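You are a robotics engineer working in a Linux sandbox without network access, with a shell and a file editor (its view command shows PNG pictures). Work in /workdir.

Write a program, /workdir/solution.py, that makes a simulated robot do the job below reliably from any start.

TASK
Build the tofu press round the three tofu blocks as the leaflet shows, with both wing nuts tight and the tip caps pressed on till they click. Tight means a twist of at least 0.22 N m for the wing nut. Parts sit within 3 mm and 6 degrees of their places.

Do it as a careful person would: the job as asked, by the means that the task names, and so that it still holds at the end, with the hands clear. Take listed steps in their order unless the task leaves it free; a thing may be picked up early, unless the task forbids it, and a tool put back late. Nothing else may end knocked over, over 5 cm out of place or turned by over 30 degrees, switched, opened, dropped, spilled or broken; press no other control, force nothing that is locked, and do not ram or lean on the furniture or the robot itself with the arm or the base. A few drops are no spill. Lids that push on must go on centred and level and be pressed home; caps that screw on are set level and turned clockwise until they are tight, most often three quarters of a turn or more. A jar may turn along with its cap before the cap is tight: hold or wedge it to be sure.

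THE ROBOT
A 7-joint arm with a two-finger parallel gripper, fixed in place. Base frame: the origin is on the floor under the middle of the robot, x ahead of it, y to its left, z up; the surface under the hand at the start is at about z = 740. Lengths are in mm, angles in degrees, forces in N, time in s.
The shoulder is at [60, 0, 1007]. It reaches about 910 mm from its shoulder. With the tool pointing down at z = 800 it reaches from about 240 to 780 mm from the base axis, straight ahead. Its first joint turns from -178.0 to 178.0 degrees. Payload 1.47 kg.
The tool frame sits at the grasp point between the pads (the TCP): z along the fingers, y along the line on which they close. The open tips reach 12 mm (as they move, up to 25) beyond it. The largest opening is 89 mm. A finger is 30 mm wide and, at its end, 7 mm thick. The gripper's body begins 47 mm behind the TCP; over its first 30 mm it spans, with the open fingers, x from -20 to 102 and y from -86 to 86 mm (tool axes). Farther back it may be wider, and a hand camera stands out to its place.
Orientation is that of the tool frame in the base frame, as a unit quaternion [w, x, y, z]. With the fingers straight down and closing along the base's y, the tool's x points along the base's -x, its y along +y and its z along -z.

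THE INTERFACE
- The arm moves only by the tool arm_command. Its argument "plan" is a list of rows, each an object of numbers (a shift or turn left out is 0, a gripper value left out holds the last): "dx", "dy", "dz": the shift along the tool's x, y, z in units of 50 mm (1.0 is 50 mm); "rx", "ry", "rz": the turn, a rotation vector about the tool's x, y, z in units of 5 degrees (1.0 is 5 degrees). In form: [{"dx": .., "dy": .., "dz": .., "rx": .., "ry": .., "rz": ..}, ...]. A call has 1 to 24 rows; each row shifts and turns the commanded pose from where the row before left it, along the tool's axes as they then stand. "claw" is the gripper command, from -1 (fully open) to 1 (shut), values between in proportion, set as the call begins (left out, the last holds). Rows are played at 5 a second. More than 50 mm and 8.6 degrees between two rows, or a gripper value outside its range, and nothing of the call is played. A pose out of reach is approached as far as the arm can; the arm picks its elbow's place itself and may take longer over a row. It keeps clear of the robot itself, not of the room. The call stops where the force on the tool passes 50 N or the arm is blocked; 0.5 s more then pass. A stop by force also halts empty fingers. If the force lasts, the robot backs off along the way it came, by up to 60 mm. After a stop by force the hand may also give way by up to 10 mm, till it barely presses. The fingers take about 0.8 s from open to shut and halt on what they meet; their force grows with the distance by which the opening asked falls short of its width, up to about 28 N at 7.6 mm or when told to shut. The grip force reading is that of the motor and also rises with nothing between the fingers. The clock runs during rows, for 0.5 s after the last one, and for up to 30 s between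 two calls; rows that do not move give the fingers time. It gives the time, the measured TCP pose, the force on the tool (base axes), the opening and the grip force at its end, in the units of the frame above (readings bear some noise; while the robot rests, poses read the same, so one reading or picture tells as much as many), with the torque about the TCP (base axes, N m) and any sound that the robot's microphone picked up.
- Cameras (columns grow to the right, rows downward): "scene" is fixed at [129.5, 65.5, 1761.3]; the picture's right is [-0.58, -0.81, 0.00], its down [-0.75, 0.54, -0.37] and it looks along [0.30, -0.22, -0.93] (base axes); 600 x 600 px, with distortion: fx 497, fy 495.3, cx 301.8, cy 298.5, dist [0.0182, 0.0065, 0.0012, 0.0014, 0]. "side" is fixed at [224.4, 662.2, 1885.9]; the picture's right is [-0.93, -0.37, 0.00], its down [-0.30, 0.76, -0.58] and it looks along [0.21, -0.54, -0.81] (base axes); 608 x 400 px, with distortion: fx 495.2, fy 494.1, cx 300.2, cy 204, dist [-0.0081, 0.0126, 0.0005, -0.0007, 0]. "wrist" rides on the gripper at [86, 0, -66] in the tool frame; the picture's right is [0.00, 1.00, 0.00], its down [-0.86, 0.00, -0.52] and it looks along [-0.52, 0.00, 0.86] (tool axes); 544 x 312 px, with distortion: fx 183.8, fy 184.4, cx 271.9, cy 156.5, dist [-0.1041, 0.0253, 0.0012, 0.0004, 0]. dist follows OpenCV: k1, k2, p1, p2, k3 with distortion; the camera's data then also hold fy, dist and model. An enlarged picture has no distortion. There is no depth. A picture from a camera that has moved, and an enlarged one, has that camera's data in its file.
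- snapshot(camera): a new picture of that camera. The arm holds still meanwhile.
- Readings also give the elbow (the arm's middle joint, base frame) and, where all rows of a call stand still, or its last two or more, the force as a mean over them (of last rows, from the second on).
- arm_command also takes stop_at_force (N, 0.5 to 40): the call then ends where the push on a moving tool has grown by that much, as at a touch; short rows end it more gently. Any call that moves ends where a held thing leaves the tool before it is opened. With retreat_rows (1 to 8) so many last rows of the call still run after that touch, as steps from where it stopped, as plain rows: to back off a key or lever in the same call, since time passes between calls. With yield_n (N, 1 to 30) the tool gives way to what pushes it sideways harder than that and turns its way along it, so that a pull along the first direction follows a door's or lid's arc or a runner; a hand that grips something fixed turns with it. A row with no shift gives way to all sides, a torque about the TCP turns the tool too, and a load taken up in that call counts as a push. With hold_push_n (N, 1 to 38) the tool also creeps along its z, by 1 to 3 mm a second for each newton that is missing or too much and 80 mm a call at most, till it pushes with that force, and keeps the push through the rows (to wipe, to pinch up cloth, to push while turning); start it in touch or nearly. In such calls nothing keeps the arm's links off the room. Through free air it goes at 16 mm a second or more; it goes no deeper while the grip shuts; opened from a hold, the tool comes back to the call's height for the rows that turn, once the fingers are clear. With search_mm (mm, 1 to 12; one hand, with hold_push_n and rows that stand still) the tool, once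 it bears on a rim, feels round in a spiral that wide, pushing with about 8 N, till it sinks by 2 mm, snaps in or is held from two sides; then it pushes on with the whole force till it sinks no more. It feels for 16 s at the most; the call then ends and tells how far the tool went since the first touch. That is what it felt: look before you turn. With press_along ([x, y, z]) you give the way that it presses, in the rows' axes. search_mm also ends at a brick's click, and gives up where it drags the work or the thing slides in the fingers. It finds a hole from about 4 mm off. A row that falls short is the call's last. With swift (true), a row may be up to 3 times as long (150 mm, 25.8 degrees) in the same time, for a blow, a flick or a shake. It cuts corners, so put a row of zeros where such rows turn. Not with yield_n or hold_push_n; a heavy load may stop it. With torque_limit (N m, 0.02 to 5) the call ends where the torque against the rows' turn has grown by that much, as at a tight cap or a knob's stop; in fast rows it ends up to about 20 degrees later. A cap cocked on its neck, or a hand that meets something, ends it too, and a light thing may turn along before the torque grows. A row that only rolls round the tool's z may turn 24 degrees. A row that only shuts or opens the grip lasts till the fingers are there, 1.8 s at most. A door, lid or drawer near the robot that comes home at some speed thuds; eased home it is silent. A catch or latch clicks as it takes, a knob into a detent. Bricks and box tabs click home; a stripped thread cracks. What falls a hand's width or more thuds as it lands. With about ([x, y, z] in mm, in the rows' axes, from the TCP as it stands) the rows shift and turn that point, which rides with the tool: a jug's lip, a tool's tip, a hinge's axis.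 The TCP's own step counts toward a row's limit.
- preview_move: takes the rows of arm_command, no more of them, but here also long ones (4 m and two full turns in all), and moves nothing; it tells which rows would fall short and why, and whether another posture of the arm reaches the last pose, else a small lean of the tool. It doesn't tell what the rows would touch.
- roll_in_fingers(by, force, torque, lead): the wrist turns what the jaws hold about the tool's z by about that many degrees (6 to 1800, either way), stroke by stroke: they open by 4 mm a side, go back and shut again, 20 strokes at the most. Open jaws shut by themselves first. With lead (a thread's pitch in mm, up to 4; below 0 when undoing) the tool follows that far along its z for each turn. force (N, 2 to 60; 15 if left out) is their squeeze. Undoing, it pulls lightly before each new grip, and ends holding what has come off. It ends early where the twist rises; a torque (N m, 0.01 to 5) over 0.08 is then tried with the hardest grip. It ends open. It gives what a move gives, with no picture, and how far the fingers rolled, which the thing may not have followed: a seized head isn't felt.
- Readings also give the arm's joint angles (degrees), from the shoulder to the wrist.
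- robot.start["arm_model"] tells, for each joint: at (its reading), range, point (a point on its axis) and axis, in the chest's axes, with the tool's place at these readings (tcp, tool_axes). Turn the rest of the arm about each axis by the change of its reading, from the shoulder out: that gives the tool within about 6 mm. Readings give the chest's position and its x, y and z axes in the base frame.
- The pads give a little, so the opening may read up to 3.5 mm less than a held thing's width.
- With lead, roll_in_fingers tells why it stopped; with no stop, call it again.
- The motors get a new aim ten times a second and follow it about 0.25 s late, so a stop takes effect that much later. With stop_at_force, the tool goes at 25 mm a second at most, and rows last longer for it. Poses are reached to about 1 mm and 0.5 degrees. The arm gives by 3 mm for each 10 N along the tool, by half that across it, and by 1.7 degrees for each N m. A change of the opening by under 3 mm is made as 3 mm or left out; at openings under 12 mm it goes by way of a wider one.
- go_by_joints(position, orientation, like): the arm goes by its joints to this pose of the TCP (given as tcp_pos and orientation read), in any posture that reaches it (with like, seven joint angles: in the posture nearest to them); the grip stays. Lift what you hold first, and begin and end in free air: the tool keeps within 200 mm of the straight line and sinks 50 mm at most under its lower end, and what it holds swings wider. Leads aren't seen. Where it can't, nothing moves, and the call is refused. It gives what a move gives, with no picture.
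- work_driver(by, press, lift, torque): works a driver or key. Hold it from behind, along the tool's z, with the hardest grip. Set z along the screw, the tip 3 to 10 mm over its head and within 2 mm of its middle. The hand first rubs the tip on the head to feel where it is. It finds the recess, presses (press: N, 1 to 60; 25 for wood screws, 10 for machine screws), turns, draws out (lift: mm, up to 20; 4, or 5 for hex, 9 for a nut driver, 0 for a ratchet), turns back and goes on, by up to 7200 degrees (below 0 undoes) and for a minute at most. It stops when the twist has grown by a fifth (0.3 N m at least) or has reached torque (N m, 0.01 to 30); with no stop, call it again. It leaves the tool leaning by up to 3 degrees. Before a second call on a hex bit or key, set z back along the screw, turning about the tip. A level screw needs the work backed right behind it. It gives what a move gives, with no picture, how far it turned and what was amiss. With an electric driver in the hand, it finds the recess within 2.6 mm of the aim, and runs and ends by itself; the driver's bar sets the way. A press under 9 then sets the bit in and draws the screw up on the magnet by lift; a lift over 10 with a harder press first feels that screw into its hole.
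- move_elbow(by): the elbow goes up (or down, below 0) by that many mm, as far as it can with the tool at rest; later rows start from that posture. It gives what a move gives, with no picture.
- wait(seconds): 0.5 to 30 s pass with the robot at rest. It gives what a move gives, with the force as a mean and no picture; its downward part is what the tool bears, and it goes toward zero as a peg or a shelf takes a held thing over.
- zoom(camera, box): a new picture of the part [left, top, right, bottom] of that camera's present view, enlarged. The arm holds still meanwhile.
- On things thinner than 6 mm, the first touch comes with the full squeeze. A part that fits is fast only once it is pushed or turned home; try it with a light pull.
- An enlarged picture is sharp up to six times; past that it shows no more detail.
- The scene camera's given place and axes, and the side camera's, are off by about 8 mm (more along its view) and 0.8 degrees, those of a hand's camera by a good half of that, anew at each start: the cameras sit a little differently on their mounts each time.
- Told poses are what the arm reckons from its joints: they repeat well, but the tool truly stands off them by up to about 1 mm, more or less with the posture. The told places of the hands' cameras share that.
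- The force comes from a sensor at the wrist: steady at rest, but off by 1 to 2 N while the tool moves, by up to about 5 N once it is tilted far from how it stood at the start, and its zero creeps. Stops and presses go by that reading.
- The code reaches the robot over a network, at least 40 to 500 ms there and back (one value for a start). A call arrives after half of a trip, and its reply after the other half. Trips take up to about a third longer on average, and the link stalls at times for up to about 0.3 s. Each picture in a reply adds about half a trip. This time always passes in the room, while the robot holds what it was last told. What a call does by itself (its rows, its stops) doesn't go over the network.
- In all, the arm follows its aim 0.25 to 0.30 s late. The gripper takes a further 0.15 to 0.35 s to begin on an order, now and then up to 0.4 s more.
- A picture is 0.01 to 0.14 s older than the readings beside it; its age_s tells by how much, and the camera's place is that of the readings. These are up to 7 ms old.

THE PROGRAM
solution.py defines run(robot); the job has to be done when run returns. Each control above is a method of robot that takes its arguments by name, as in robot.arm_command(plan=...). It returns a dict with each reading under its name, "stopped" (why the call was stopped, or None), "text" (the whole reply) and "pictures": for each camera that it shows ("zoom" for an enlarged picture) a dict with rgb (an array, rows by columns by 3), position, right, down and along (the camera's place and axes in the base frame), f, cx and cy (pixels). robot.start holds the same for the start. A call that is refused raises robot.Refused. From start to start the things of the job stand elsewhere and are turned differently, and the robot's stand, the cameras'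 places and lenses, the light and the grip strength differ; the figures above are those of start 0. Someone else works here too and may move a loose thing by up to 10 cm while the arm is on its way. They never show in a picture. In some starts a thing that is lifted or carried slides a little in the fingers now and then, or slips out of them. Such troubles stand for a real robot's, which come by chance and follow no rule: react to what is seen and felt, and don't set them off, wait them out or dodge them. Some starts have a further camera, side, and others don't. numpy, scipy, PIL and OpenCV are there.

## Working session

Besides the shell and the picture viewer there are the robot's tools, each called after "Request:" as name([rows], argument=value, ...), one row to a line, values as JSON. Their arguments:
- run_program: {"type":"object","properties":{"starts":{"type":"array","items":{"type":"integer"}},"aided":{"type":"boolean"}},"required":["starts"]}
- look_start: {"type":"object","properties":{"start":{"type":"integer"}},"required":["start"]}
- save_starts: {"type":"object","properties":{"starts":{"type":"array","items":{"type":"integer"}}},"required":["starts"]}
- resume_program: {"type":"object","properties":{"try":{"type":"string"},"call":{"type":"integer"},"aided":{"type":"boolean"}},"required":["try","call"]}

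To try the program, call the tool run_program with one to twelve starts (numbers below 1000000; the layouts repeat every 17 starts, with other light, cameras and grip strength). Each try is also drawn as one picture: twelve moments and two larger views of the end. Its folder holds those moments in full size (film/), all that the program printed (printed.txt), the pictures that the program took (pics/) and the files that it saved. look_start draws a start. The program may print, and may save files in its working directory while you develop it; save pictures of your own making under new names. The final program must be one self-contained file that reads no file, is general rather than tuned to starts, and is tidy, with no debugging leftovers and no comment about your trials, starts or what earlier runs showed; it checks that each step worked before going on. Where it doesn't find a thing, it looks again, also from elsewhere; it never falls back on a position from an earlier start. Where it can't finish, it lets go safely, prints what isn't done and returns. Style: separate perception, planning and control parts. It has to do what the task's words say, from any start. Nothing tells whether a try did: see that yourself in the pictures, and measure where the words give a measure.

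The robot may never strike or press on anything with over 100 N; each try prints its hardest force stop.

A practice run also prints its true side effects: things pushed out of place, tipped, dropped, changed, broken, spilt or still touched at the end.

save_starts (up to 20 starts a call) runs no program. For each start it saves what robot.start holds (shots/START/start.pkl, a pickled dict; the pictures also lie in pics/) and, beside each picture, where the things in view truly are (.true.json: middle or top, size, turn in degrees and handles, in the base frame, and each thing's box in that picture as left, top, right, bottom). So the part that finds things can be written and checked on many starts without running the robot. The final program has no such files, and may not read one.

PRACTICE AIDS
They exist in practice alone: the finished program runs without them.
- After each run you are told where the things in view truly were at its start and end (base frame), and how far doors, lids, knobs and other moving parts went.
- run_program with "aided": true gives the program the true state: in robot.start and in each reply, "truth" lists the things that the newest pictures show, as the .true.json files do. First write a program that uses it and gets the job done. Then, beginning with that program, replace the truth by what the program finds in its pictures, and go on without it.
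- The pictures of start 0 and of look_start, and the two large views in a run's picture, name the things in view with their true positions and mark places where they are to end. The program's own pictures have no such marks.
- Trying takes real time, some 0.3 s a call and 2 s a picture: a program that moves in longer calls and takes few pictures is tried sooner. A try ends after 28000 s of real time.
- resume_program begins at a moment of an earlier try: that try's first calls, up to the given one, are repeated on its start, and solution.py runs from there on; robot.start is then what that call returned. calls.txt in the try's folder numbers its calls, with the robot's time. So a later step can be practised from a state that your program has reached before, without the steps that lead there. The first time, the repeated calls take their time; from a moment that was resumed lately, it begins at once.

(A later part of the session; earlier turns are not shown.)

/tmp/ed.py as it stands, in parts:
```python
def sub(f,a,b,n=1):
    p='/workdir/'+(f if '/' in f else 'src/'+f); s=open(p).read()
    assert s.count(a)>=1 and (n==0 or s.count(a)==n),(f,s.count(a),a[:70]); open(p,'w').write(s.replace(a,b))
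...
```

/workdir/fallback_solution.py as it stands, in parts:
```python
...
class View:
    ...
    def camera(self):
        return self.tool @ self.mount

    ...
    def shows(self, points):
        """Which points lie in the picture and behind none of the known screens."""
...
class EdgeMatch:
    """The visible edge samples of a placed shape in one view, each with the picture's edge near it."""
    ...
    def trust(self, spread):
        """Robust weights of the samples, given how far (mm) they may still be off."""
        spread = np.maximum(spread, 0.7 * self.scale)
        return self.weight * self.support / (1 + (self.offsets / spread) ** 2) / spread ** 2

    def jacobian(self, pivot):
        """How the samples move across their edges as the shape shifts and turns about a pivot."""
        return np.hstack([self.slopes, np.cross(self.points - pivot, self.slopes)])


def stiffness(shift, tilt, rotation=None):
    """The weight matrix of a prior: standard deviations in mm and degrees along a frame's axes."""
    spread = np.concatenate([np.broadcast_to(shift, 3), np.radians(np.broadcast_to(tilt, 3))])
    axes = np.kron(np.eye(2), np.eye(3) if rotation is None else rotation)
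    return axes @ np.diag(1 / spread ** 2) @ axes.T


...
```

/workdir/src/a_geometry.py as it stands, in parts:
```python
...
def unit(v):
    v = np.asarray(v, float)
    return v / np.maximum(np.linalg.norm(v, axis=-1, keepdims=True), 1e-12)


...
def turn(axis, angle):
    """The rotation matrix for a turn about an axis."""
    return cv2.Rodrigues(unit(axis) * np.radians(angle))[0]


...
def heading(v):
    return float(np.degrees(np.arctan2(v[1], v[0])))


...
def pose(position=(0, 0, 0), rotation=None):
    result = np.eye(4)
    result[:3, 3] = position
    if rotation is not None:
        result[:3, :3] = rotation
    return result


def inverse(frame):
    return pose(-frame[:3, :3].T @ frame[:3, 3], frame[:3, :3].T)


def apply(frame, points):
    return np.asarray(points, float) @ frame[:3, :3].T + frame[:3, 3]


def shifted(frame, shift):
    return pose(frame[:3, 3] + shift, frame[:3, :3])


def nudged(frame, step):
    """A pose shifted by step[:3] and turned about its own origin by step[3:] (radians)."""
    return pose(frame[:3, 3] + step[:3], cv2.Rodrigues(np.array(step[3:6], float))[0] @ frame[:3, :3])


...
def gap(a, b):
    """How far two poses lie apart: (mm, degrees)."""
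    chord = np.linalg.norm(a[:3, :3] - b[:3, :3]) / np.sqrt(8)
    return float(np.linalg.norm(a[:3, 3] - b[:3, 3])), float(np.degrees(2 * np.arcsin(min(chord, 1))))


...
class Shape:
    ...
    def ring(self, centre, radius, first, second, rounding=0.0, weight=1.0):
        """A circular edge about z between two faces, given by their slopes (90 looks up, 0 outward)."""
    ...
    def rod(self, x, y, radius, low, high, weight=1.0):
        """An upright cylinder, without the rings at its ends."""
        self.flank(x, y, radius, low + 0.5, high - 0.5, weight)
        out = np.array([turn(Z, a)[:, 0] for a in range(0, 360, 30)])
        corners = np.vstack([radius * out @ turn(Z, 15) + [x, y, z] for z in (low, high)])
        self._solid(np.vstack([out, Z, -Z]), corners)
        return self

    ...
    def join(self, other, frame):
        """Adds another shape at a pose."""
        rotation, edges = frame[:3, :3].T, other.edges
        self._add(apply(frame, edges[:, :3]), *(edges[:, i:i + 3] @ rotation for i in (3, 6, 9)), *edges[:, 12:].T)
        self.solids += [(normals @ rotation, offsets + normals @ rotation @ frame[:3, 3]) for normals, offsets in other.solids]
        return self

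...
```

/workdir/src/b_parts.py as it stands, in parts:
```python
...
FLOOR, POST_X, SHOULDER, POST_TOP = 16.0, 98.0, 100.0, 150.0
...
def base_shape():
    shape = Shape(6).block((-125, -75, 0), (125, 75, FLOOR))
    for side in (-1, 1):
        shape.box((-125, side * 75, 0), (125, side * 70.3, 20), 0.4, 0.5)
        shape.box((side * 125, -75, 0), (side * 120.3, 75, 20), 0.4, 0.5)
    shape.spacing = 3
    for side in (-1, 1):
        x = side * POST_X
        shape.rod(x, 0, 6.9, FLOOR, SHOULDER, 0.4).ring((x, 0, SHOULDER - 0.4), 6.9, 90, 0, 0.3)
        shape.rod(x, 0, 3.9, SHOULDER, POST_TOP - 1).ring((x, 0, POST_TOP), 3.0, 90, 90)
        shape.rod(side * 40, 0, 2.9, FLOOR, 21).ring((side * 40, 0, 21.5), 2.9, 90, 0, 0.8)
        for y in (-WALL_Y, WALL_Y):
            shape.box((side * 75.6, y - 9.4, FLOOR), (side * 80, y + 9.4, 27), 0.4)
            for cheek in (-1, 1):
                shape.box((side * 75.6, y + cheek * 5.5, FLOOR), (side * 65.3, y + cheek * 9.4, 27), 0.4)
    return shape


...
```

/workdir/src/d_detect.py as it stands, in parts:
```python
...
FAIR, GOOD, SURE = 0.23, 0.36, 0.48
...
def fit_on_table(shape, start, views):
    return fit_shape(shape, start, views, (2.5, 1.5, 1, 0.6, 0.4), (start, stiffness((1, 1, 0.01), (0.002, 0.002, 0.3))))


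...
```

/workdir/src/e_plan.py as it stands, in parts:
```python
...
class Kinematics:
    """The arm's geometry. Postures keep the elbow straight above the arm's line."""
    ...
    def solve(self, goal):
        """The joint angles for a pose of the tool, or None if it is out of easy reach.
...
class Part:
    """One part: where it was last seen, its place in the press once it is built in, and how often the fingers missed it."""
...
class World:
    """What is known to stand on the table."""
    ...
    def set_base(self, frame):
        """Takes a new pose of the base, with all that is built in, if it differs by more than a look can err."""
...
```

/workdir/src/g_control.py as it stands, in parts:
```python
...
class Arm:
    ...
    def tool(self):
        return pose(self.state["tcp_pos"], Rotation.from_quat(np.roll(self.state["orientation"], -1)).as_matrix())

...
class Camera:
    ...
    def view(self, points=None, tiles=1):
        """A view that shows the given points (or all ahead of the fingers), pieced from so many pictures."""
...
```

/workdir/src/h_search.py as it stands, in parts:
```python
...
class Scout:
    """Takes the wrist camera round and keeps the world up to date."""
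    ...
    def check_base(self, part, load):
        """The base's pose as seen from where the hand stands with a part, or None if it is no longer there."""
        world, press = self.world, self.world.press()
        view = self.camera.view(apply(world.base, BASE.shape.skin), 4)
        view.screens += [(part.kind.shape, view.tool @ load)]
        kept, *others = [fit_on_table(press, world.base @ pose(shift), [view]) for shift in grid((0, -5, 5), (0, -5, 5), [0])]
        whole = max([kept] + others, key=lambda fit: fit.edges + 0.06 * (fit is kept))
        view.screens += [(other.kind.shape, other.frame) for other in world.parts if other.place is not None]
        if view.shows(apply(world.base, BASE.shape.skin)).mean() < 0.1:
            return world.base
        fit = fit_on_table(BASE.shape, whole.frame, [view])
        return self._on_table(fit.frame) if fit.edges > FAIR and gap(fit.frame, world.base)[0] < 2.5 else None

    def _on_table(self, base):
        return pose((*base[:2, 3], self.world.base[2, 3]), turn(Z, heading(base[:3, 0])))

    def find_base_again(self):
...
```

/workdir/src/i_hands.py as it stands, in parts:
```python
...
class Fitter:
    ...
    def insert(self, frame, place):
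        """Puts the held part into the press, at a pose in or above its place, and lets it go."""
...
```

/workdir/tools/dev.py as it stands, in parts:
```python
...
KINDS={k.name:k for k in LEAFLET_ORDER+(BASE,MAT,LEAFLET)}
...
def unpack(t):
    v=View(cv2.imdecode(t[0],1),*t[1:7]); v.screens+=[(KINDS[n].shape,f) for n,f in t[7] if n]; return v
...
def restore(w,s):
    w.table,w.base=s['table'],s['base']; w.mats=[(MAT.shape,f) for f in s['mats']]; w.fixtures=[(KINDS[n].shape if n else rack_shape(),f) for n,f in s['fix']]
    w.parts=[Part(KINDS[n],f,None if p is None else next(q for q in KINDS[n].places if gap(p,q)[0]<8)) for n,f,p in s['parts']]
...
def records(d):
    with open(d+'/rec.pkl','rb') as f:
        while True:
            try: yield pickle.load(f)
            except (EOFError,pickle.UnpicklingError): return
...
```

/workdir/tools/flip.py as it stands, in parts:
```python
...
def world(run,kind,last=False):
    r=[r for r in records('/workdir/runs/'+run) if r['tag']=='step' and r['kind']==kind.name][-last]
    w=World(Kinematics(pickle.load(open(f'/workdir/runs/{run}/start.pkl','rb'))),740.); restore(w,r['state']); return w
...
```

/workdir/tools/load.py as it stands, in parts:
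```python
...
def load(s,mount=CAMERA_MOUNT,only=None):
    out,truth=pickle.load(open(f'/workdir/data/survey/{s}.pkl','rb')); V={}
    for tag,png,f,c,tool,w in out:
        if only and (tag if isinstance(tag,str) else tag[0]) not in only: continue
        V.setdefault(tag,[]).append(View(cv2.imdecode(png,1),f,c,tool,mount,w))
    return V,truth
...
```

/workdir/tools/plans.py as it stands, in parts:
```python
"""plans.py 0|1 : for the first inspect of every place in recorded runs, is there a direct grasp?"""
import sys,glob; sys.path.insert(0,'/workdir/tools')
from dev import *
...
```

```bash
cd /workdir && (timeout 500 python /tmp/c.py 0 > /tmp/c0.txt 2>&1 & timeout 500 python /tmp/c.py 1 > /tmp/c1.txt 2>&1; wait); sort /tmp/c0.txt /tmp/c1.txt; for d in runs/028* runs/025* runs/023*; do echo -n "$(basename $d) "; grep -m2 ' feel drain' $d/log.txt | tr -s ' ' | tr '\n' ';'; echo; done
```

```text
108 mount[1.1 3.2 -1.9] z740.5 insp z+0.1 sc-0.3,-0.3 held[-0.1 0.2 -0.1] base[0.1 0.3 -0.3] 0.56
109 mount[-4.1 1.6 7.4] z740.7 insp z+0.0 sc-0.2,-0.2 held[0.1 0. -0.2] base[0.2 0.2 -0.6] 0.57
110 mount[0.2 4.3 -5.5] z739.8 insp z+0.1 sc-0.0,-0.1 held[0.4 -0.6 -0.3] base[-0.7 0.1 -0.3] 0.58
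111 mount[-0.1 1.8 -0.4] z741.2 insp z-0.1 sc-0.3,-0.3 held[0.6 -0.3 0.2] base[0.7 0.2 -0.1] 0.59
112 mount[-2.9 2.8 -0.8] z740.5 insp z+0.2 sc-0.2,-0.2 held[0.3 -0.4 -0.4] base[-0.2 0.2 -0.4] 0.60
113 mount[-1.7 1.6 1.7] z740.7 insp z+0.1 sc-0.1,+0.1 held[-0.2 0.2 -0.1] base[-0.1 -0.3 -0.7] 0.66
114 mount[2.2 -1. -2.8] z740.5 insp z-0.0 sc-0.1,-0.1 held[0.3 -0.2 -0.2] base[0.2 -0.1 -0.5] 0.62
115 mount[4.8 2.5 -0.4] z740.1 insp z-0.2 sc-0.2,-0.0 held[0.5 0. -0.2] base[0.9 0.1 -0.5] 0.59
116 mount[0.6 2.6 9.4] z740.4 insp z+0.3 sc-0.0,+0.0 held[0.2 -0.3 -0.3] base[0.2 -0.2 -0.5] 0.62
117 mount[0.6 -7. 0.5] z739.4 insp z-0.1 sc-0.7,-0.3 held[1.9 -0.9 -0.8] base[0.9 0.4 -1.1] 0.57
118 mount[2.1 -1.1 1.7] z740.3 insp z+0.4 sc+0.0,+0.0 held[0.5 0.2 -0.3] base[0.1 0.4 -0.6] 0.59
120 mount[-2.1 -4.2 3.1] z741.2 insp z-0.3 sc-0.2,-0.2 held[-0. -0.2 -0.2] base[0.2 -0.3 -0.1] 0.63
121 mount[-3. -5.4 4.2] z740.5 insp z+0.1 sc-0.0,+0.0 held[-0.1 0.3 0.3] base[-0.4 0. -0.2] 0.59
122 mount[1.8 6.1 4.5] z741.1 insp z-0.2 sc-0.3,-0.5 held[0.1 -0.5 -0.4] base[-0.1 -0.8 -0.6] 0.55
123 mount[-3.2 -1.5 3.7] z740.6 insp z-0.4 sc-0.1,-0.1 held[-0.1 -0.2 0.3] base[-0.4 -0.1 -0.2] 0.65
124 mount[4.3 1.8 5.5] z740.3 insp z+0.2 sc-0.4,-0.4 held[1.3 -0.4 -1.2] base[1.1 0.3 -1.4] 0.61
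125 mount[6.2 -1.4 7.4] z740.9 insp z-0.2 sc-0.3,-0.3 held[0.2 -0.5 0.1] base[-0.2 0.6 -0.2] 0.56
126 mount[-1.2 1.8 0. ] z741.2 insp z+0.4 sc-0.3,-0.3 held[0.6 0.5 -0.8] base[0.2 0.2 -0.8] 0.61
127 mount[2.2 2.4 -4.8] z740.3 insp z+0.4 sc+0.1,+0.2 held[-0.4 0.1 0.4] base[0.6 -0.1 -0.6] 0.63
128 mount[2.2 -1.1 -7.2] z740.9 insp z-0.2 sc-0.5,-0.3 held[0.3 0.1 0.4] base[0. 0.4 -0.2] 0.56
129 mount[-0.6 -1.8 3.8] z740.5 insp z+0.3 sc+0.0,+0.0 held[-0.1 0.2 -0.1] base[-0. -0.1 -0.7] 0.64
028_start124  feel drain plate h7.9 calls 7 at [ 0.07 -0.58 29.18] aim [-0. -0. 21.]; feel drain plate h7.5 calls 17 at [-0.39 -1.28 28.63] aim [ 0.12 -0.28 21. ];
028_start125  feel drain plate h-0.1 calls 1 at [-0.49 -0.66 20.9 ] aim [-0.94 -0.6 21. ];
028_start126  feel drain plate h-0.3 calls 1 at [ 0.61 0.35 20.6 ] aim [ 0.3 0.32 21. ];
028_start127  feel drain plate h-0.0 calls 1 at [ 0.39 -0.21 20.99] aim [-0.17 0.21 21. ];
028_start128  feel drain plate h0.2 calls 1 at [-0.16 0.63 21.21] aim [ 0.01 0.44 21. ];
028_start129  feel drain plate h0.1 calls 7 at [-0.47 0.52 20.95] aim [-1.32 0.15 21. ];
025_start120  feel drain plate h-0.1 calls 1 at [-0.21 -0.56 20.86] aim [-0.08 -0.33 21. ];
025_start121  feel drain plate h-0.3 calls 1 at [-0.29 -0.21 20.71] aim [ 0.39 -0. 21. ];
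025_start122  feel drain plate h0.0 calls 1 at [ 0.49 -0.44 20.97] aim [ 0.65 -0.49 21. ];
025_start123  feel drain plate h0.0 calls 1 at [-0.58 0.05 20.98] aim [-0.5 0.11 21. ];
023_start114  feel drain plate h0.1 calls 1 at [ 0.52 0.47 21.12] aim [ 0.06 0.08 21. ];
023_start115  feel drain plate h-0.2 calls 1 at [ 0.08 0.04 20.92] aim [-0.1 -0.11 21. ];
023_start116  feel drain plate h-0.2 calls 1 at [-0.17 0.07 20.84] aim [-0.46 0.2 21. ];
023_start117  feel drain plate h7.6 calls 7 at [ 0.97 1.07 28.58] aim [ 0.09 0.08 21. ]; feel drain plate h6.3 calls 17 at [-0.98 -0.07 27.26] aim [ 1.1 0.08 21. ];
023_start118  feel drain plate h0.2 calls 1 at [-0.09 -0.34 21.17] aim [-0.52 -0.53 21. ];
```

```bash
cd /workdir && cat src/g_control.py
```

```text
from f_grasp import *  # BUILD-DROP

# ======================================================================================
# Control: the arm, the gripper and the wrist camera
# ======================================================================================


class Setback(Exception):
    """A step did not work out."""


class Arm:
    """Moves the tool. It keeps an estimate of the commanded pose (aim), from which the rows of a call count."""

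    BENT_WRIST = 22.0

    def __init__(self, robot):
        self.robot, self.state = robot, robot.start
        self.aim, self.readings, self.sounds = self.tool, 1, ""

    @property
    def tool(self):
        return pose(self.state["tcp_pos"], Rotation.from_quat(np.roll(self.state["orientation"], -1)).as_matrix())

    @property
    def joints(self):
        return np.array(self.state["joint angles"], float)

    @property
    def opening(self):
        return float(self.state["grip_width"])

    @property
    def squeeze(self):
        return float(self.state["grasp_force"])

    @property
    def force(self):
        return np.array(self.state.get("mean force", self.state["wrist_force"]), float)

    @property
    def twist(self):
        """The torque against a clockwise turn of the fingers."""
        return float(np.array(self.state["torque"]) @ -self.tool[:3, 2])

    @property
    def clicked(self):
        return "snap" in self.sounds or "click" in self.sounds

    def _note(self, state):
        self.state = state
        self.sounds += str(state.get("heard") or "")

    def _rows(self, goals, speed, spin):
        """Rows that lead through poses. They are played in whole tenths, so each makes up for the one before."""
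        rows, at = [], self.aim
        for start, goal in zip((self.aim,) + goals, goals):
            distance, angle = gap(start, goal)
            count = int(np.ceil(max(distance / (speed / 5), angle / (spin / 5), 1)))
            for i in range(count):
                step = inverse(at) @ nudged(start, offset(start, goal) * (i + 1) / count)
                shift, rotation = np.round(step[:3, 3], 1), np.round(turn_vector(step), 1)
                rows.append(dict(zip(("dx", "dy", "dz", "rx", "ry", "rz"), np.r_[shift / 50, rotation / 5].tolist())))
                at = at @ nudged(np.eye(4), np.r_[shift, np.radians(rotation)])
        return rows

    def move(self, *goals, speed=120.0, spin=35.0, settle=2, **limits):
        """Goes through poses in straight lines (mm and degrees a second). Returns why it stopped, if it did."""
        rows, before = self._rows(goals, speed, spin) + [{}] * settle, ((self.aim,) + goals)[-2]
        for first in range(0, len(rows), 24):
            self._note(self.robot.arm_command(plan=rows[first:first + 24], **limits))
            if self.state["stopped"]:
                self.aim, self.readings = self.tool, 1
                return self.state["stopped"]
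        tool, self.aim = self.tool, goals[-1]
        if np.linalg.norm(self.force) < 3 and gap(before, self.aim)[0] > 1.5:
            self.readings, error = self.readings + 1, offset(self.aim, tool)
            self.aim = nudged(self.aim, error / (min(self.readings, 3) if np.linalg.norm(error[:3]) < 1.2 else 1.1))
        return None

    def clear_off(self, *goals):
        """Takes the hand away from a part. That may end in a stop as the part leaves the fingers, so it tries again."""
        if all(self.move(*goals, speed=50) for _ in range(3)):
            raise Setback("the hand is caught")

    def approach(self, goal, touch):
        """Goes to a pose, slowly at the end, unless it touches something with that force. Returns whether it did."""
        last = shifted(goal, 6 * unit(self.aim[:3, 3] - goal[:3, 3]))
        return bool(self.move(last, speed=25, settle=0, stop_at_force=touch) or self.move(goal, speed=8, stop_at_force=touch))

    def settle_at(self, goal, points):
        """Brings some points of the tool frame exactly to a pose. The joints stick over short ways, so it takes a run-up."""
        for attempt in range(3):
            self.move(shifted(goal, turn(Z, 120 * attempt) @ [2, 0, 3]), goal, speed=40)
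            if np.abs(apply(goal - self.tool, points)[:, :2]).max() < 0.35:
                return

    def _raise_elbow(self):
        """Brings the elbow back up if straight moves have swung it aside."""
        if abs(self.joints[2]) > 50:
            self._note(self.robot.move_elbow(by=300))
            self.aim, self.readings = self.tool, 1

    def _way(self, planner, goal):
        """A clear way to a pose. Where there is none from here, the hand first rises."""
        self._raise_elbow()
        for _ in range(4):
            way = planner.corners(self.joints, goal)
            if way:
                return way
            if planner.kinematics.solve(goal) is None or self.aim[2, 3] > planner.world.table + 300:
                break
            self.move(shifted(self.aim, 50 * Z), speed=25, stop_at_force=8)
        raise Setback("there is no clear way")

    def travel(self, world, goal, part=None, load=None):
        """Goes to a pose by joint moves; the load is the pose in the tool frame of a part in the fingers."""
        for tool, joints in self._way(WayPlanner(world, self.opening, part, load), goal):
            orientation = np.roll(Rotation.from_matrix(tool[:3, :3]).as_quat(), 1)
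            try:
                self._note(self.robot.go_by_joints(position=tool[:3, 3].tolist(), orientation=orientation.tolist(),
                                                   like=joints.tolist()))
                self.aim, self.readings = self.tool, 1
            except self.robot.Refused:
                self.move(*[world.kinematics.forward(posture)[0] for posture in postures_between(self.joints, joints, 24)], tool)
            if self.state["stopped"] or gap(self.tool, tool)[0] > 10:
                raise Setback(self.state["stopped"] or "the arm fell short")

    def carry(self, world, goal, part, load):
        """Takes a part to a pose low and slowly, so that it can't fall or fly far. Returns whether it got there.

        Only where the wrist has to stretch out on the way does it go by joint moves.
        """
        planner = WayPlanner(world, self.opening, part, load)
        way = self._way(planner, goal)
        if min(self.joints[5], *(joints[5] for _, joints in way)) > self.BENT_WRIST:
            if self.move(*planner.low_path(self.joints, way), speed=150, spin=40):
                return False
            self._raise_elbow()
        if gap(self.tool, goal)[0] > 5:
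            self.travel(world, goal, part, load)
        return True

    def grip(self, opening):
        claw = float(np.clip(1 - 2 * opening / WIDEST, -1, 1))
        self._note(self.robot.arm_command(plan=[{}], claw=claw))
        if self.state["stopped"]:
            self.aim, self.readings = self.tool, 1
            self.rest()

    def rest(self):
        self._note(self.robot.wait(seconds=0.5))


class Camera:
    """Takes enlarged pictures with the wrist camera."""

    FIELD = np.array([1.5, 0.85])
    SHARPEST = 6.0

    def __init__(self, arm):
        lens = arm.robot.start["pictures"]["wrist"]
        self.arm, self.tint, self.readings = arm, np.zeros(3), []
        self.told_mount, self.told_shift = inverse(arm.tool) @ self._told_place(lens), np.zeros(3)
        self.mount = self.told_mount
        self.size = np.array(lens["rgb"].shape[1::-1], float)
        self.matrix = np.array([[lens["f"], 0, lens["cx"]], [0, lens.get("fy", lens["f"]), lens["cy"]], [0, 0, 1]])
        self.distortion = np.array(lens.get("dist", np.zeros(5)), float)

    def _zoom(self, low, high):
        """The picture of a box given in undistorted picture coordinates at a depth of 1."""
        rays = grid(np.linspace(low[0], high[0], 3), np.linspace(low[1], high[1], 3), [1])
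        pixels = cv2.projectPoints(rays, np.zeros(3), np.zeros(3), self.matrix, self.distortion)[0][:, 0]
        box = np.clip([pixels.min(0) - 1, pixels.max(0) + 1], 0, self.size)
        return self.arm.robot.zoom(camera="wrist", box=box.ravel().tolist())["pictures"]["zoom"]

    @staticmethod
    def _told_place(picture):
        axes = Rotation.from_matrix(np.transpose([picture["right"], picture["down"], picture["along"]]))
        return pose(picture["position"], axes.as_matrix())

    def _tool_at(self, place):
        """The tool's pose from the camera's told place, which is finer than the arm's reading."""
        return shifted(place @ inverse(self.told_mount), -self.told_shift)

    def align(self, views):
        """Matches the camera's told places so far to the arm's readings, and corrects the given views by that."""
        viewpoints = [shifted(view.tool, self.told_shift) @ self.told_mount for view in views]
        tools, places = np.swapaxes(self.readings, 0, 1)
        rows = [np.hstack([tool[:3, :3], np.eye(3)]) for tool in tools] + [np.diag([0, 0, 0, 0.25, 0.25, 0.8])]
        shifts = np.linalg.lstsq(np.vstack(rows), np.r_[(places - tools)[:, :3, 3].ravel(), np.zeros(6)], rcond=None)[0]
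        rotation = Rotation.from_matrix(np.swapaxes(tools, 1, 2)[:, :3, :3] @ places[:, :3, :3]).mean().as_matrix()
        self.told_mount, self.told_shift = pose(shifts[:3], rotation), shifts[3:]
        for view, place in zip(views, viewpoints):
            view.tool = self._tool_at(place)

    def view(self, points=None, tiles=1):
        """A view that shows the given points (or all ahead of the fingers), pieced from so many pictures."""
        low, high = -self.FIELD, self.FIELD * [1, 0.2]
        if points is not None:
            local = apply(inverse(self.arm.tool @ self.mount), points)
            flat = np.clip(local[:, :2] / np.maximum(local[:, 2:], 5), -self.FIELD, self.FIELD)
            low, high = flat.min(0), flat.max(0)
        whole = self.size / self.matrix[0, 0]
        layouts = [np.array([across, down]) for across in range(1, tiles + 1) for down in range(1, tiles // across + 1)]
        zooms = [min(self.SHARPEST, *(whole * layout / (high - low + 1e-6))) for layout in layouts]
        best = int(np.argmax([zoom * 0.97 ** layout.prod() for zoom, layout in zip(zooms, layouts)]))
        layout, span = layouts[best], np.minimum(whole * layouts[best] / zooms[best], 2 * self.FIELD)
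        low = np.clip((low + high - span) / 2, -self.FIELD, self.FIELD - span)
        cells = grid(range(layout[0]), range(layout[1]))
        pictures = [self._zoom(low + span * cell / layout, low + span * (cell + 1) / layout) for cell in cells]
        rgb, focal, centre = pictures[0]["rgb"], pictures[0]["f"], (pictures[0]["cx"], pictures[0]["cy"])
        if len(pictures) > 1:
            focal = max(picture["f"] for picture in pictures)
            centre, size = -low * focal, (span * focal).astype(int)
            rgb = np.zeros((size[1], size[0], 3), np.uint8)
            for cell, picture in zip(cells, pictures):
                scale = focal / picture["f"]
                warp = np.column_stack([scale * np.eye(2), centre - scale * np.array([picture["cx"], picture["cy"]])])
                left, top = (size * cell / layout).astype(int)
                rgb[top:, left:] = cv2.warpAffine(picture["rgb"], warp, size.tolist(), flags=cv2.INTER_CUBIC,
                                                  borderMode=cv2.BORDER_REPLICATE)[top:, left:]
        place = self._told_place(pictures[-1])
        self.readings.append((self.arm.tool, place))
        return View(rgb, focal, centre, self._tool_at(place), self.mount, self.arm.opening, self.tint)
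```

```bash
cd /workdir && cat > /tmp/f.py <<'E'
import sys,glob; sys.path.insert(0,'/workdir/tools')
from dev import *
def joint(views,frame,mount,play,fs=0.01):
    n=len(views); f0=[v.focal for v in views]; k=0; sh=np.zeros((n,3))
    for reach in (1.5,1,.7,.5,.4,.4,.4):
        for v,f in zip(views,f0): v.mount=mount; v.focal=f*(1+k)
        M=np.diag([0,0,0,1e8,1e8,0]+[0]*6+[fs**-2]+[play**-2]*(3*n))+1e-3*np.eye(13+3*n); p=np.zeros(13+3*n)
        p[3:5]=1e8*np.cross(frame[:3,2],Z)[:2]; p[12]=-k/fs**2; p[13:]=-sh.ravel()/play**2
        for i,v in enumerate(views):
            m=EdgeMatch(BASE.shape,shifted(frame,sh[i]),v,reach); t=m.trust(reach/2)/30
            rows=np.zeros((len(t),13+3*n)); rows[:,:12]=np.hstack([m.jacobian(frame[:3,3]),-m.jacobian(v.camera[:3,3])@np.kron(np.eye(2),v.tool[:3,:3])])
            rows[:,12]=((m.pixels-v.centre)*m.normals).sum(1)*m.scale; rows[:,13+3*i:16+3*i]=m.slopes
            M+=(rows.T*t)@rows; p+=(rows.T*t)@m.offsets
        s=np.linalg.solve(M,p); frame,mount=nudged(frame,s),nudged(mount,s[6:]); k+=s[12]; sh+=s[13:].reshape(-1,3)
    for v,f in zip(views,f0): v.focal=f
    return frame,mount,k,sh
for d in sorted(glob.glob('/workdir/runs/02[358]*'))[int(sys.argv[1])::2]:
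    for r in records(d):
        if r['tag']=='calib': vs=[unpack(v) for v in r['views']]
        if r['tag']=='step': s=r['state']
        if r['tag']=='base': c=unpack(r['views'][-1]); break
    o=[d[-3:]]
    for V,fs in ((vs,.01),(vs+[c],.01),(vs+[c],1e-6)):
        f,m,k,sh=joint(V,s['base'],s['mount'],0.4,fs)
        o.append(f"| k{100*k:+.2f} m{(m-s['mount'])[:3,3].round(1)} z{f[2,3]-s['base'][2,3]:+.1f} sh{np.sqrt((sh**2).mean()):.2f}")
    print(' '.join(' '.join(o).split()).replace('[ ','['),flush=True)
E
(timeout 500 python /tmp/f.py 0 > /tmp/c0.txt 2>&1 & timeout 500 python /tmp/f.py 1 > /tmp/c1.txt 2>&1; wait); sort /tmp/c0.txt /tmp/c1.txt
```

```text
114 | k-0.08 m[-0.2 0.1 0.3] z+0.0 sh0.05 | k-0.15 m[-0.2 0.2 0.6] z+0.0 sh0.05 | k-0.00 m[0. 0.2 0.2] z+0.0 sh0.06
115 | k+0.06 m[-0.1 0.1 -0.2] z+0.1 sh0.09 | k-0.03 m[-0.1 -0. 0.1] z+0.2 sh0.08 | k-0.00 m[-0.1 -0. 0.1] z+0.2 sh0.08
116 | k-0.10 m[-0.2 -0. 0.2] z+0.0 sh0.06 | k-0.18 m[-0.3 0.1 0.5] z+0.1 sh0.06 | k-0.00 m[-0.1 0.1 0.1] z+0.1 sh0.06
117 | k-0.21 m[-1.1 0.3 0.2] z+0.0 sh0.11 | k-0.38 m[-1.2 -0.2 1. ] z+0.1 sh0.10 | k-0.00 m[-0.5 0. -0. ] z+0.1 sh0.10
118 | k-0.08 m[-0.2 -0.2 0.2] z+0.0 sh0.08 | k-0.18 m[-0.2 -0.4 0.6] z+0.1 sh0.08 | k-0.00 m[-0. -0.3 0.1] z+0.1 sh0.08
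120 | k-0.20 m[-0.2 0.1 0.5] z+0.0 sh0.07 | k-0.09 m[-0.2 0.2 0.2] z-0.0 sh0.07 | k-0.00 m[-0.1 0.3 -0. ] z+0.0 sh0.07
121 | k-0.10 m[-0.2 -0. 0.3] z+0.0 sh0.04 | k-0.07 m[-0.1 -0. 0.2] z+0.1 sh0.04 | k-0.00 m[0.1 -0. 0. ] z+0.1 sh0.04
122 | k+0.13 m[0.2 0.1 -0.4] z-0.0 sh0.08 | k-0.01 m[0.2 0.3 0.2] z-0.0 sh0.09 | k-0.00 m[0.2 0.3 0.2] z-0.0 sh0.09
123 | k-0.04 m[0.1 0.1 0.1] z-0.0 sh0.10 | k-0.07 m[0.1 0.1 0.3] z+0.0 sh0.09 | k-0.00 m[0.2 0.1 0.1] z+0.0 sh0.10
124 | k-0.10 m[-0.3 0.1 0.8] z-0.1 sh0.14 | k-0.25 m[-0.4 -0.2 1.4] z+0.0 sh0.14 | k-0.00 m[-0.1 -0. 0.7] z+0.0 sh0.14
125 | k+0.05 m[-0. 0.1 -0.3] z-0.0 sh0.07 | k-0.05 m[0. -0.5 0.2] z+0.0 sh0.07 | k-0.00 m[0.1 -0.5 0.1] z+0.0 sh0.07
126 | k+0.09 m[-0.1 0. -0.5] z+0.1 sh0.10 | k-0.16 m[-0.4 -0.2 0.5] z+0.2 sh0.10 | k-0.00 m[-0.2 -0.2 0.1] z+0.2 sh0.10
127 | k-0.04 m[-0.1 0.1 0.2] z-0.0 sh0.08 | k-0.19 m[-0.4 0.2 0.7] z-0.0 sh0.07 | k-0.00 m[0. 0.2 0.3] z-0.0 sh0.08
128 | k-0.04 m[-0.2 0.1 -0. ] z-0.0 sh0.06 | k-0.08 m[-0.1 -0.3 0.2] z+0.0 sh0.06 | k-0.00 m[-0.1 -0.3 -0. ] z+0.0 sh0.06
129 | k-0.00 m[-0.1 0. -0. ] z+0.0 sh0.05 | k-0.17 m[-0.2 0.1 0.6] z+0.1 sh0.06 | k-0.00 m[0.1 0.1 0.2] z+0.1 sh0.06
```

```bash
cd /workdir && cat tools/ed.py && python - <<'E'
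import sys; sys.path.insert(0,'/workdir/tools')
from ed import *
sub('d_detect.py',"(start, stiffness((1, 1, 0.01), (0.002, 0.002, 0.3))))","(start, stiffness((1, 1, 0.5), (0.002, 0.002, 0.3))))")
sub('h_search.py',"""        return self._on_table(fit.frame) if fit.edges > FAIR and gap(fit.frame, world.base)[0] < 2.5 else None

    def _on_table(self, base):
        return pose((*base[:2, 3], self.world.base[2, 3]), turn(Z, heading(base[:3, 0])))
""","""        base = self._on_table(fit.frame, unit((view.tool @ load - view.camera)[:3, 3] - 15 * Z))
        return base if fit.edges > FAIR and gap(base, world.base)[0] < 2.5 else None

    def _on_table(self, base, sight=-Z):
        \"\"\"A measured pose of the base, levelled and brought to the table's height along the line of sight.\"\"\"
        height = self.world.base[2, 3]
        position = base[:3, 3] + sight * (height - base[2, 3]) / min(sight[2], -0.6)
        return pose((*position[:2], height), turn(Z, heading(base[:3, 0])))
""")
sub('b_parts.py',"shape.rod(side * 40, 0, 2.9, FLOOR, 21).ring((side * 40, 0, 21.5), 2.9, 90, 0, 0.8)","shape.rod(side * 40, 0, 2.9, FLOOR, 23).ring((side * 40, 0, 23.8), 2.3, 90, 45)")
E
cat > /tmp/g.py <<'E'
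import sys,glob; sys.path.insert(0,'/workdir/tools')
from dev import *
import types
ds=sorted(glob.glob('/workdir/runs/02[358]*'))[int(sys.argv[1])::2]
for d in ds:
    st=pickle.load(open(d+'/start.pkl','rb')); w=World(Kinematics(st),740); sc=Scout.__new__(Scout); sc.world=w; o=[]; E=[]
    f=d_detect.fit_on_table
    def g(*a): r=f(*a); E.append(r); return r
    h_search.fit_on_table=g
    for r in records(d):
        if r['tag']=='step': s=r['state']
        if r['tag']=='base':
            restore(w,s); w.set_base(r['before']); v=unpack(r['views'][-1]); n,fr=r['views'][-1][7][0]; v.screens=v.screens[:1]
            sc.camera=types.SimpleNamespace(view=lambda *a:v)
            b=sc.check_base(Part(KINDS[n],fr),inverse(v.tool)@fr); p=apply(inverse(r['before']),fr[:3,3])
            sh=lambda b: 'None' if b is None else '%.1f,%.1f'%tuple((v.tool[:3,:3].T@(apply(b,p)-fr[:3,3]))[:2])
            big=b is None or r['frame'] is None or np.linalg.norm(apply(b,p)-apply(r['frame'],p))>0.45
            o.append(f"{n.split()[-1][:2]}[{sh(r['frame'])}>{sh(b)} z{E[-1].frame[2,3]-w.base[2,3]:.1f} e{E[-1].edges:.2f}]" if big else '.')
    print(d[-3:],''.join(o),flush=True)
E
(timeout 560 python /tmp/g.py 0 > /tmp/c0.txt 2>&1 & timeout 560 python /tmp/g.py 1 > /tmp/c1.txt 2>&1; wait); sort /tmp/c0.txt /tmp/c1.txt
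```

```text
def sub(f,a,b,n=1):
    p='/workdir/'+(f if '/' in f else 'src/'+f); s=open(p).read()
    assert s.count(a)>=1 and (n==0 or s.count(a)==n),(f,s.count(a),a[:70]); open(p,'w').write(s.replace(a,b))
def between(f,a,b,new):
    p='/workdir/'+(f if '/' in f else 'src/'+f); s=open(p).read()
    assert s.count(a)==1,(f,s.count(a),a); i=s.index(a); j=s.index(b,i+1) if b else len(s); open(p,'w').write(s[:i]+new+s[j:])
114 .......wa[-0.4,0.1>0.1,-0.0 z0.5 e0.29].....wa[-0.0,-0.0>-0.1,-0.0 z0.2 e0.46]wa[-0.0,-0.0>-0.0,-0.3 z0.2 e0.41]...
115 ................
116 .....bl[0.1,-0.2>-0.3,-0.0 z0.8 e0.54]..wa[0.9,-0.7>None z0.5 e0.19]wa[None>None z0.4 e0.19]....wa[0.2,0.1>-0.2,0.0 z0.6 e0.26].........wa[-0.2,-0.0>None z0.5 e0.22]....wa[-0.1,0.1>0.4,-0.0 z0.6 e0.26]......wa[-0.5,-0.2>0.0,-0.3 z0.6 e0.35]wa[-0.5,-0.1>None z0.4 e0.14]...................wa[-0.0,-0.0>0.0,0.4 z0.4 e0.76]
117 .pl[-1.1,0.1>-0.0,0.4 z1.1 e0.55]pl[-0.5,-0.2>0.1,0.1 z1.3 e0.56]pl[1.1,0.2>0.5,0.4 z1.4 e0.40]............wa[1.3,1.5>1.0,1.8 z0.7 e0.52].wa[0.5,-0.0>-0.1,0.3 z1.2 e0.47].wa[0.3,-0.1>-0.2,0.2 z1.0 e0.46].wa[0.7,-0.3>0.1,-0.0 z1.1 e0.48]wa[0.6,-0.4>-0.0,-0.1 z1.2 e0.48]wa[0.9,-0.3>0.4,-0.1 z1.1 e0.48]wa[0.7,-0.3>0.2,-0.1 z1.0 e0.48].
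118 .........bl[-0.1,-0.3>0.6,-0.3 z0.3 e0.31]....................
120 .....pl[0.2,-0.3>0.7,-0.3 z0.2 e0.34].........ba[0.1,0.1>-0.2,0.5 z0.6 e0.58].
121 ...............ba[1.8,0.2>None z0.0 e0.62]ba[0.1,0.1>None z0.0 e0.58]ba[0.1,-0.1>None z0.0 e0.59]ba[0.0,-0.1>None z0.1 e0.56]ba[0.2,-0.1>None z0.1 e0.55]ba[-0.0,-0.0>None z0.2 e0.55]ba[-0.0,-0.3>None z0.1 e0.56]ba[0.4,-0.3>None z0.0 e0.56]ba[0.0,-0.2>None z0.2 e0.56]ba[-0.4,0.4>None z0.4 e0.56]ba[-0.3,0.4>None z0.5 e0.57]ba[-0.3,0.9>None z0.4 e0.57]ba[-0.0,0.1>None z0.1 e0.57]ba[0.1,-0.1>None z0.1 e0.54]ba[0.2,-0.0>None z0.2 e0.56]ba[0.3,-0.0>None z0.2 e0.56]ba[0.3,-0.1>None z0.2 e0.56]ba[0.1,0.1>None z0.0 e0.55]ba[-0.1,-0.1>None z0.2 e0.55]ba[0.0,0.0>None z0.1 e0.56]ba[0.3,0.1>None z0.2 e0.55]ba[-1.3,-1.0>None z-0.4 e0.55]..ba[-2.4,-0.1>None z0.2 e0.64]ba[0.9,0.2>None z0.2 e0.60]ba[0.8,0.6>None z0.1 e0.56]ba[0.8,0.2>None z0.3 e0.58]
122 ............wa[-0.4,-0.2>None z0.2 e0.23]ba[0.2,-0.3>-0.2,-0.6 z0.6 e0.54]ba[0.5,-0.1>-0.0,0.6 z1.1 e0.52].ba[0.2,0.3>-0.2,1.0 z1.0 e0.50]..ba[0.1,0.5>-0.2,0.9 z0.7 e0.56]
123 .....bl[-0.2,-0.2>-0.7,-0.1 z0.3 e0.37]...............
124 pl[None>0.2,0.2 z1.4 e0.60]pl[-1.5,-0.4>0.1,0.4 z1.4 e0.61]pl[-0.1,-0.3>1.6,0.7 z1.5 e0.62]pl[0.1,-0.3>1.8,0.6 z1.4 e0.61]pl[-1.8,-0.0>-0.3,0.7 z1.4 e0.60]pl[-0.1,-0.1>1.5,0.8 z1.3 e0.60]pl[0.0,0.2>1.5,0.9 z1.2 e0.59]pl[0.2,-0.1>1.7,0.7 z1.3 e0.60]pl[0.5,-0.1>1.9,0.7 z1.2 e0.60]pl[-0.5,-0.2>1.1,0.7 z1.4 e0.61]pl[-1.1,-0.1>0.1,0.6 z1.1 e0.63]pl[-2.2,-0.3>-0.7,0.6 z1.4 e0.63]pl[-1.4,0.4>0.7,0.9 z1.3 e0.58]pl[-1.4,0.8>0.6,1.1 z1.4 e0.57].pl[0.5,1.0>-0.5,0.8 z1.4 e0.55]bl[0.4,1.0>-0.4,0.9 z1.2 e0.62]bl[0.3,-1.2>-0.9,-1.3 z1.2 e0.59]bl[0.6,0.7>-0.5,0.6 z1.0 e0.61]wa[0.9,0.9>0.3,0.5 z1.1 e0.63]wa[0.6,0.1>0.1,0.3 z1.1 e0.61]wa[1.1,0.9>0.3,0.7 z1.1 e0.56]wa[-0.6,0.1>-1.4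,0.2 z1.2 e0.63]wa[-0.7,0.4>-1.4,0.3 z1.1 e0.63].bl[1.5,0.7>0.6,0.6 z1.2 e0.62]ba[-0.5,-0.1>-1.4,-0.4 z1.2 e0.64]wa[-1.0,-0.8>-1.8,-0.8 z1.4 e0.61]wa[1.2,-1.1>0.4,-1.3 z0.9 e0.59]nu[0.0,0.5>-0.8,0.6 z1.4 e0.61]nu[0.2,0.0>-0.6,0.1 z1.1 e0.58]ca[-0.2,0.2>-1.2,0.3 z1.4 e0.62]ca[0.4,0.1>-0.5,0.2 z1.2 e0.59]
125 ................
126 .bl[0.1,0.1>-0.3,0.1 z0.8 e0.61].bl[0.2,0.2>-0.4,0.2 z0.7 e0.60].......wa[0.1,0.6>0.7,0.6 z-0.7 e0.61]nu[0.1,0.1>-0.5,0.2 z0.8 e0.61].ca[-0.0,0.0>0.0,0.0 z0.6 e0.57].
127 .....wa[0.5,0.3>0.1,0.1 z0.7 e0.69]...ba[0.0,0.6>-0.6,0.5 z0.5 e0.71]....ca[0.2,-0.3>0.8,-0.2 z-1.0 e0.60].
128 .....................
129 pl[-1.3,-0.2>-0.6,-0.0 z0.7 e0.63]..bl[-0.1,0.1>-0.6,0.0 z0.5 e0.59].............
```

```bash
cd /workdir && cat > /tmp/g2.py <<'E'
import sys,glob; sys.path.insert(0,'/workdir/tools')
from dev import *
import types
ims=[]
for d in sys.argv[1:]:
    d='/workdir/runs/'+d
    st=pickle.load(open(d+'/start.pkl','rb')); w=World(Kinematics(st),740); sc=Scout.__new__(Scout); sc.world=w; o=[]; E=[]
    f=d_detect.fit_on_table
    def g(*a): r=f(*a); E.append(r); return r
    h_search.fit_on_table=g
    for r in records(d):
        if r['tag']=='step': s=r['state']
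        if r['tag']=='base':
            restore(w,s); w.set_base(r['before']); v=unpack(r['views'][-1]); n,fr=r['views'][-1][7][0]; v.screens=v.screens[:1]
            if 'wall' not in n: continue
            sc.camera=types.SimpleNamespace(view=lambda *a:v); E.clear()
            b=sc.check_base(Part(KINDS[n],fr),inverse(v.tool)@fr)
            if E[-1].edges<0.33:
                print(d[-3:],r['call'],n,b is not None,'whole',round(E[0].edges,2),round(max(e.edges for e in E[:9]),2),'base',round(E[-1].edges,2),'shown',v.shows(apply(w.base,BASE.shape.skin)).mean().round(2),'placed',sum(p.place is not None for p in w.parts))
                if b is None:
                    im=v.rgb.copy()
                    for p in E[-1].matches[0].pixels: cv2.circle(im,tuple(int(x) for x in p),2,(255,0,0),-1)
                    ims.append(cv2.resize(im,(700,400)))
cv2.imwrite('/tmp/m.png',np.vstack([np.hstack([ims[0],ims[2]]),np.hstack([ims[3],ims[-1]])])[...,::-1])
E
timeout 560 python /tmp/g2.py 023_start114 023_start116 025_start122; python tools/sb.py 023_start116
```

```text
114 1147 long wall True whole 0.29 0.29 base 0.29 shown 0.73 placed 7
116 1282 long wall True whole 0.26 0.26 base 0.31 shown 0.63 placed 7
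116 1301 long wall False whole 0.07 0.22 base 0.19 shown 0.65 placed 7
116 1328 long wall False whole 0.11 0.24 base 0.19 shown 0.65 placed 7
116 1383 long wall True whole 0.21 0.21 base 0.26 shown 0.61 placed 7
116 1401 long wall True whole 0.21 0.21 base 0.26 shown 0.63 placed 7
116 1427 long wall True whole 0.22 0.22 base 0.25 shown 0.65 placed 7
116 1497 long wall True whole 0.22 0.22 base 0.27 shown 0.65 placed 7
116 1515 long wall True whole 0.18 0.18 base 0.26 shown 0.65 placed 7
116 1541 long wall True whole 0.21 0.21 base 0.25 shown 0.64 placed 7
116 1611 long wall True whole 0.22 0.22 base 0.24 shown 0.45 placed 7
116 1629 long wall True whole 0.25 0.25 base 0.24 shown 0.45 placed 7
116 1655 long wall True whole 0.25 0.25 base 0.24 shown 0.47 placed 7
116 1725 long wall True whole 0.21 0.21 base 0.26 shown 0.61 placed 7
116 1743 long wall True whole 0.21 0.21 base 0.28 shown 0.58 placed 7
116 1770 long wall True whole 0.21 0.21 base 0.27 shown 0.69 placed 7
116 1838 long wall True whole 0.2 0.2 base 0.25 shown 0.42 placed 7
116 1855 long wall True whole 0.16 0.16 base 0.25 shown 0.41 placed 7
116 1881 long wall False whole 0.16 0.16 base 0.22 shown 0.46 placed 7
116 2066 long wall True whole 0.12 0.17 base 0.23 shown 0.46 placed 7
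116 2084 long wall True whole 0.22 0.22 base 0.26 shown 0.45 placed 7
116 2110 long wall True whole 0.2 0.2 base 0.24 shown 0.51 placed 7
116 2180 long wall True whole 0.16 0.16 base 0.25 shown 0.51 placed 7
116 2301 long wall True whole 0.13 0.17 base 0.31 shown 0.64 placed 7
116 2413 long wall False whole 0.12 0.2 base 0.14 shown 0.41 placed 7
116 2584 long wall True whole 0.15 0.19 base 0.24 shown 0.63 placed 7
122 650 long wall False whole 0.32 0.32 base 0.23 shown 0.6 placed 9
023_116 |P DROP83,-176,80@104 |T stage@203 DROP3,-45,96@232 stage@364x2 |L DROP2,-34,124@552 |S DROP-59,-0,120@730 refused@896 short@900 refused@929x2 lost@1072 FAILED short wall@1072 |B DROP79,-133,90@1097 slip@1140 |X DROP-18,122,159@1228 basemoved@1352 stuck@1457x10 nothome@2557 stuck@2659 FAILED cross bar@2659 |W DROP-55,-129,79@2691 nothome@2773x12 miss@3445 FAILED nylon washer@3445 |N moved@3453 refused@3707 short@3710 refused@3723x2 lost@3794 FAILED wing nut@3794 |C DROP-31,-88,121@3818 stage@3872
```

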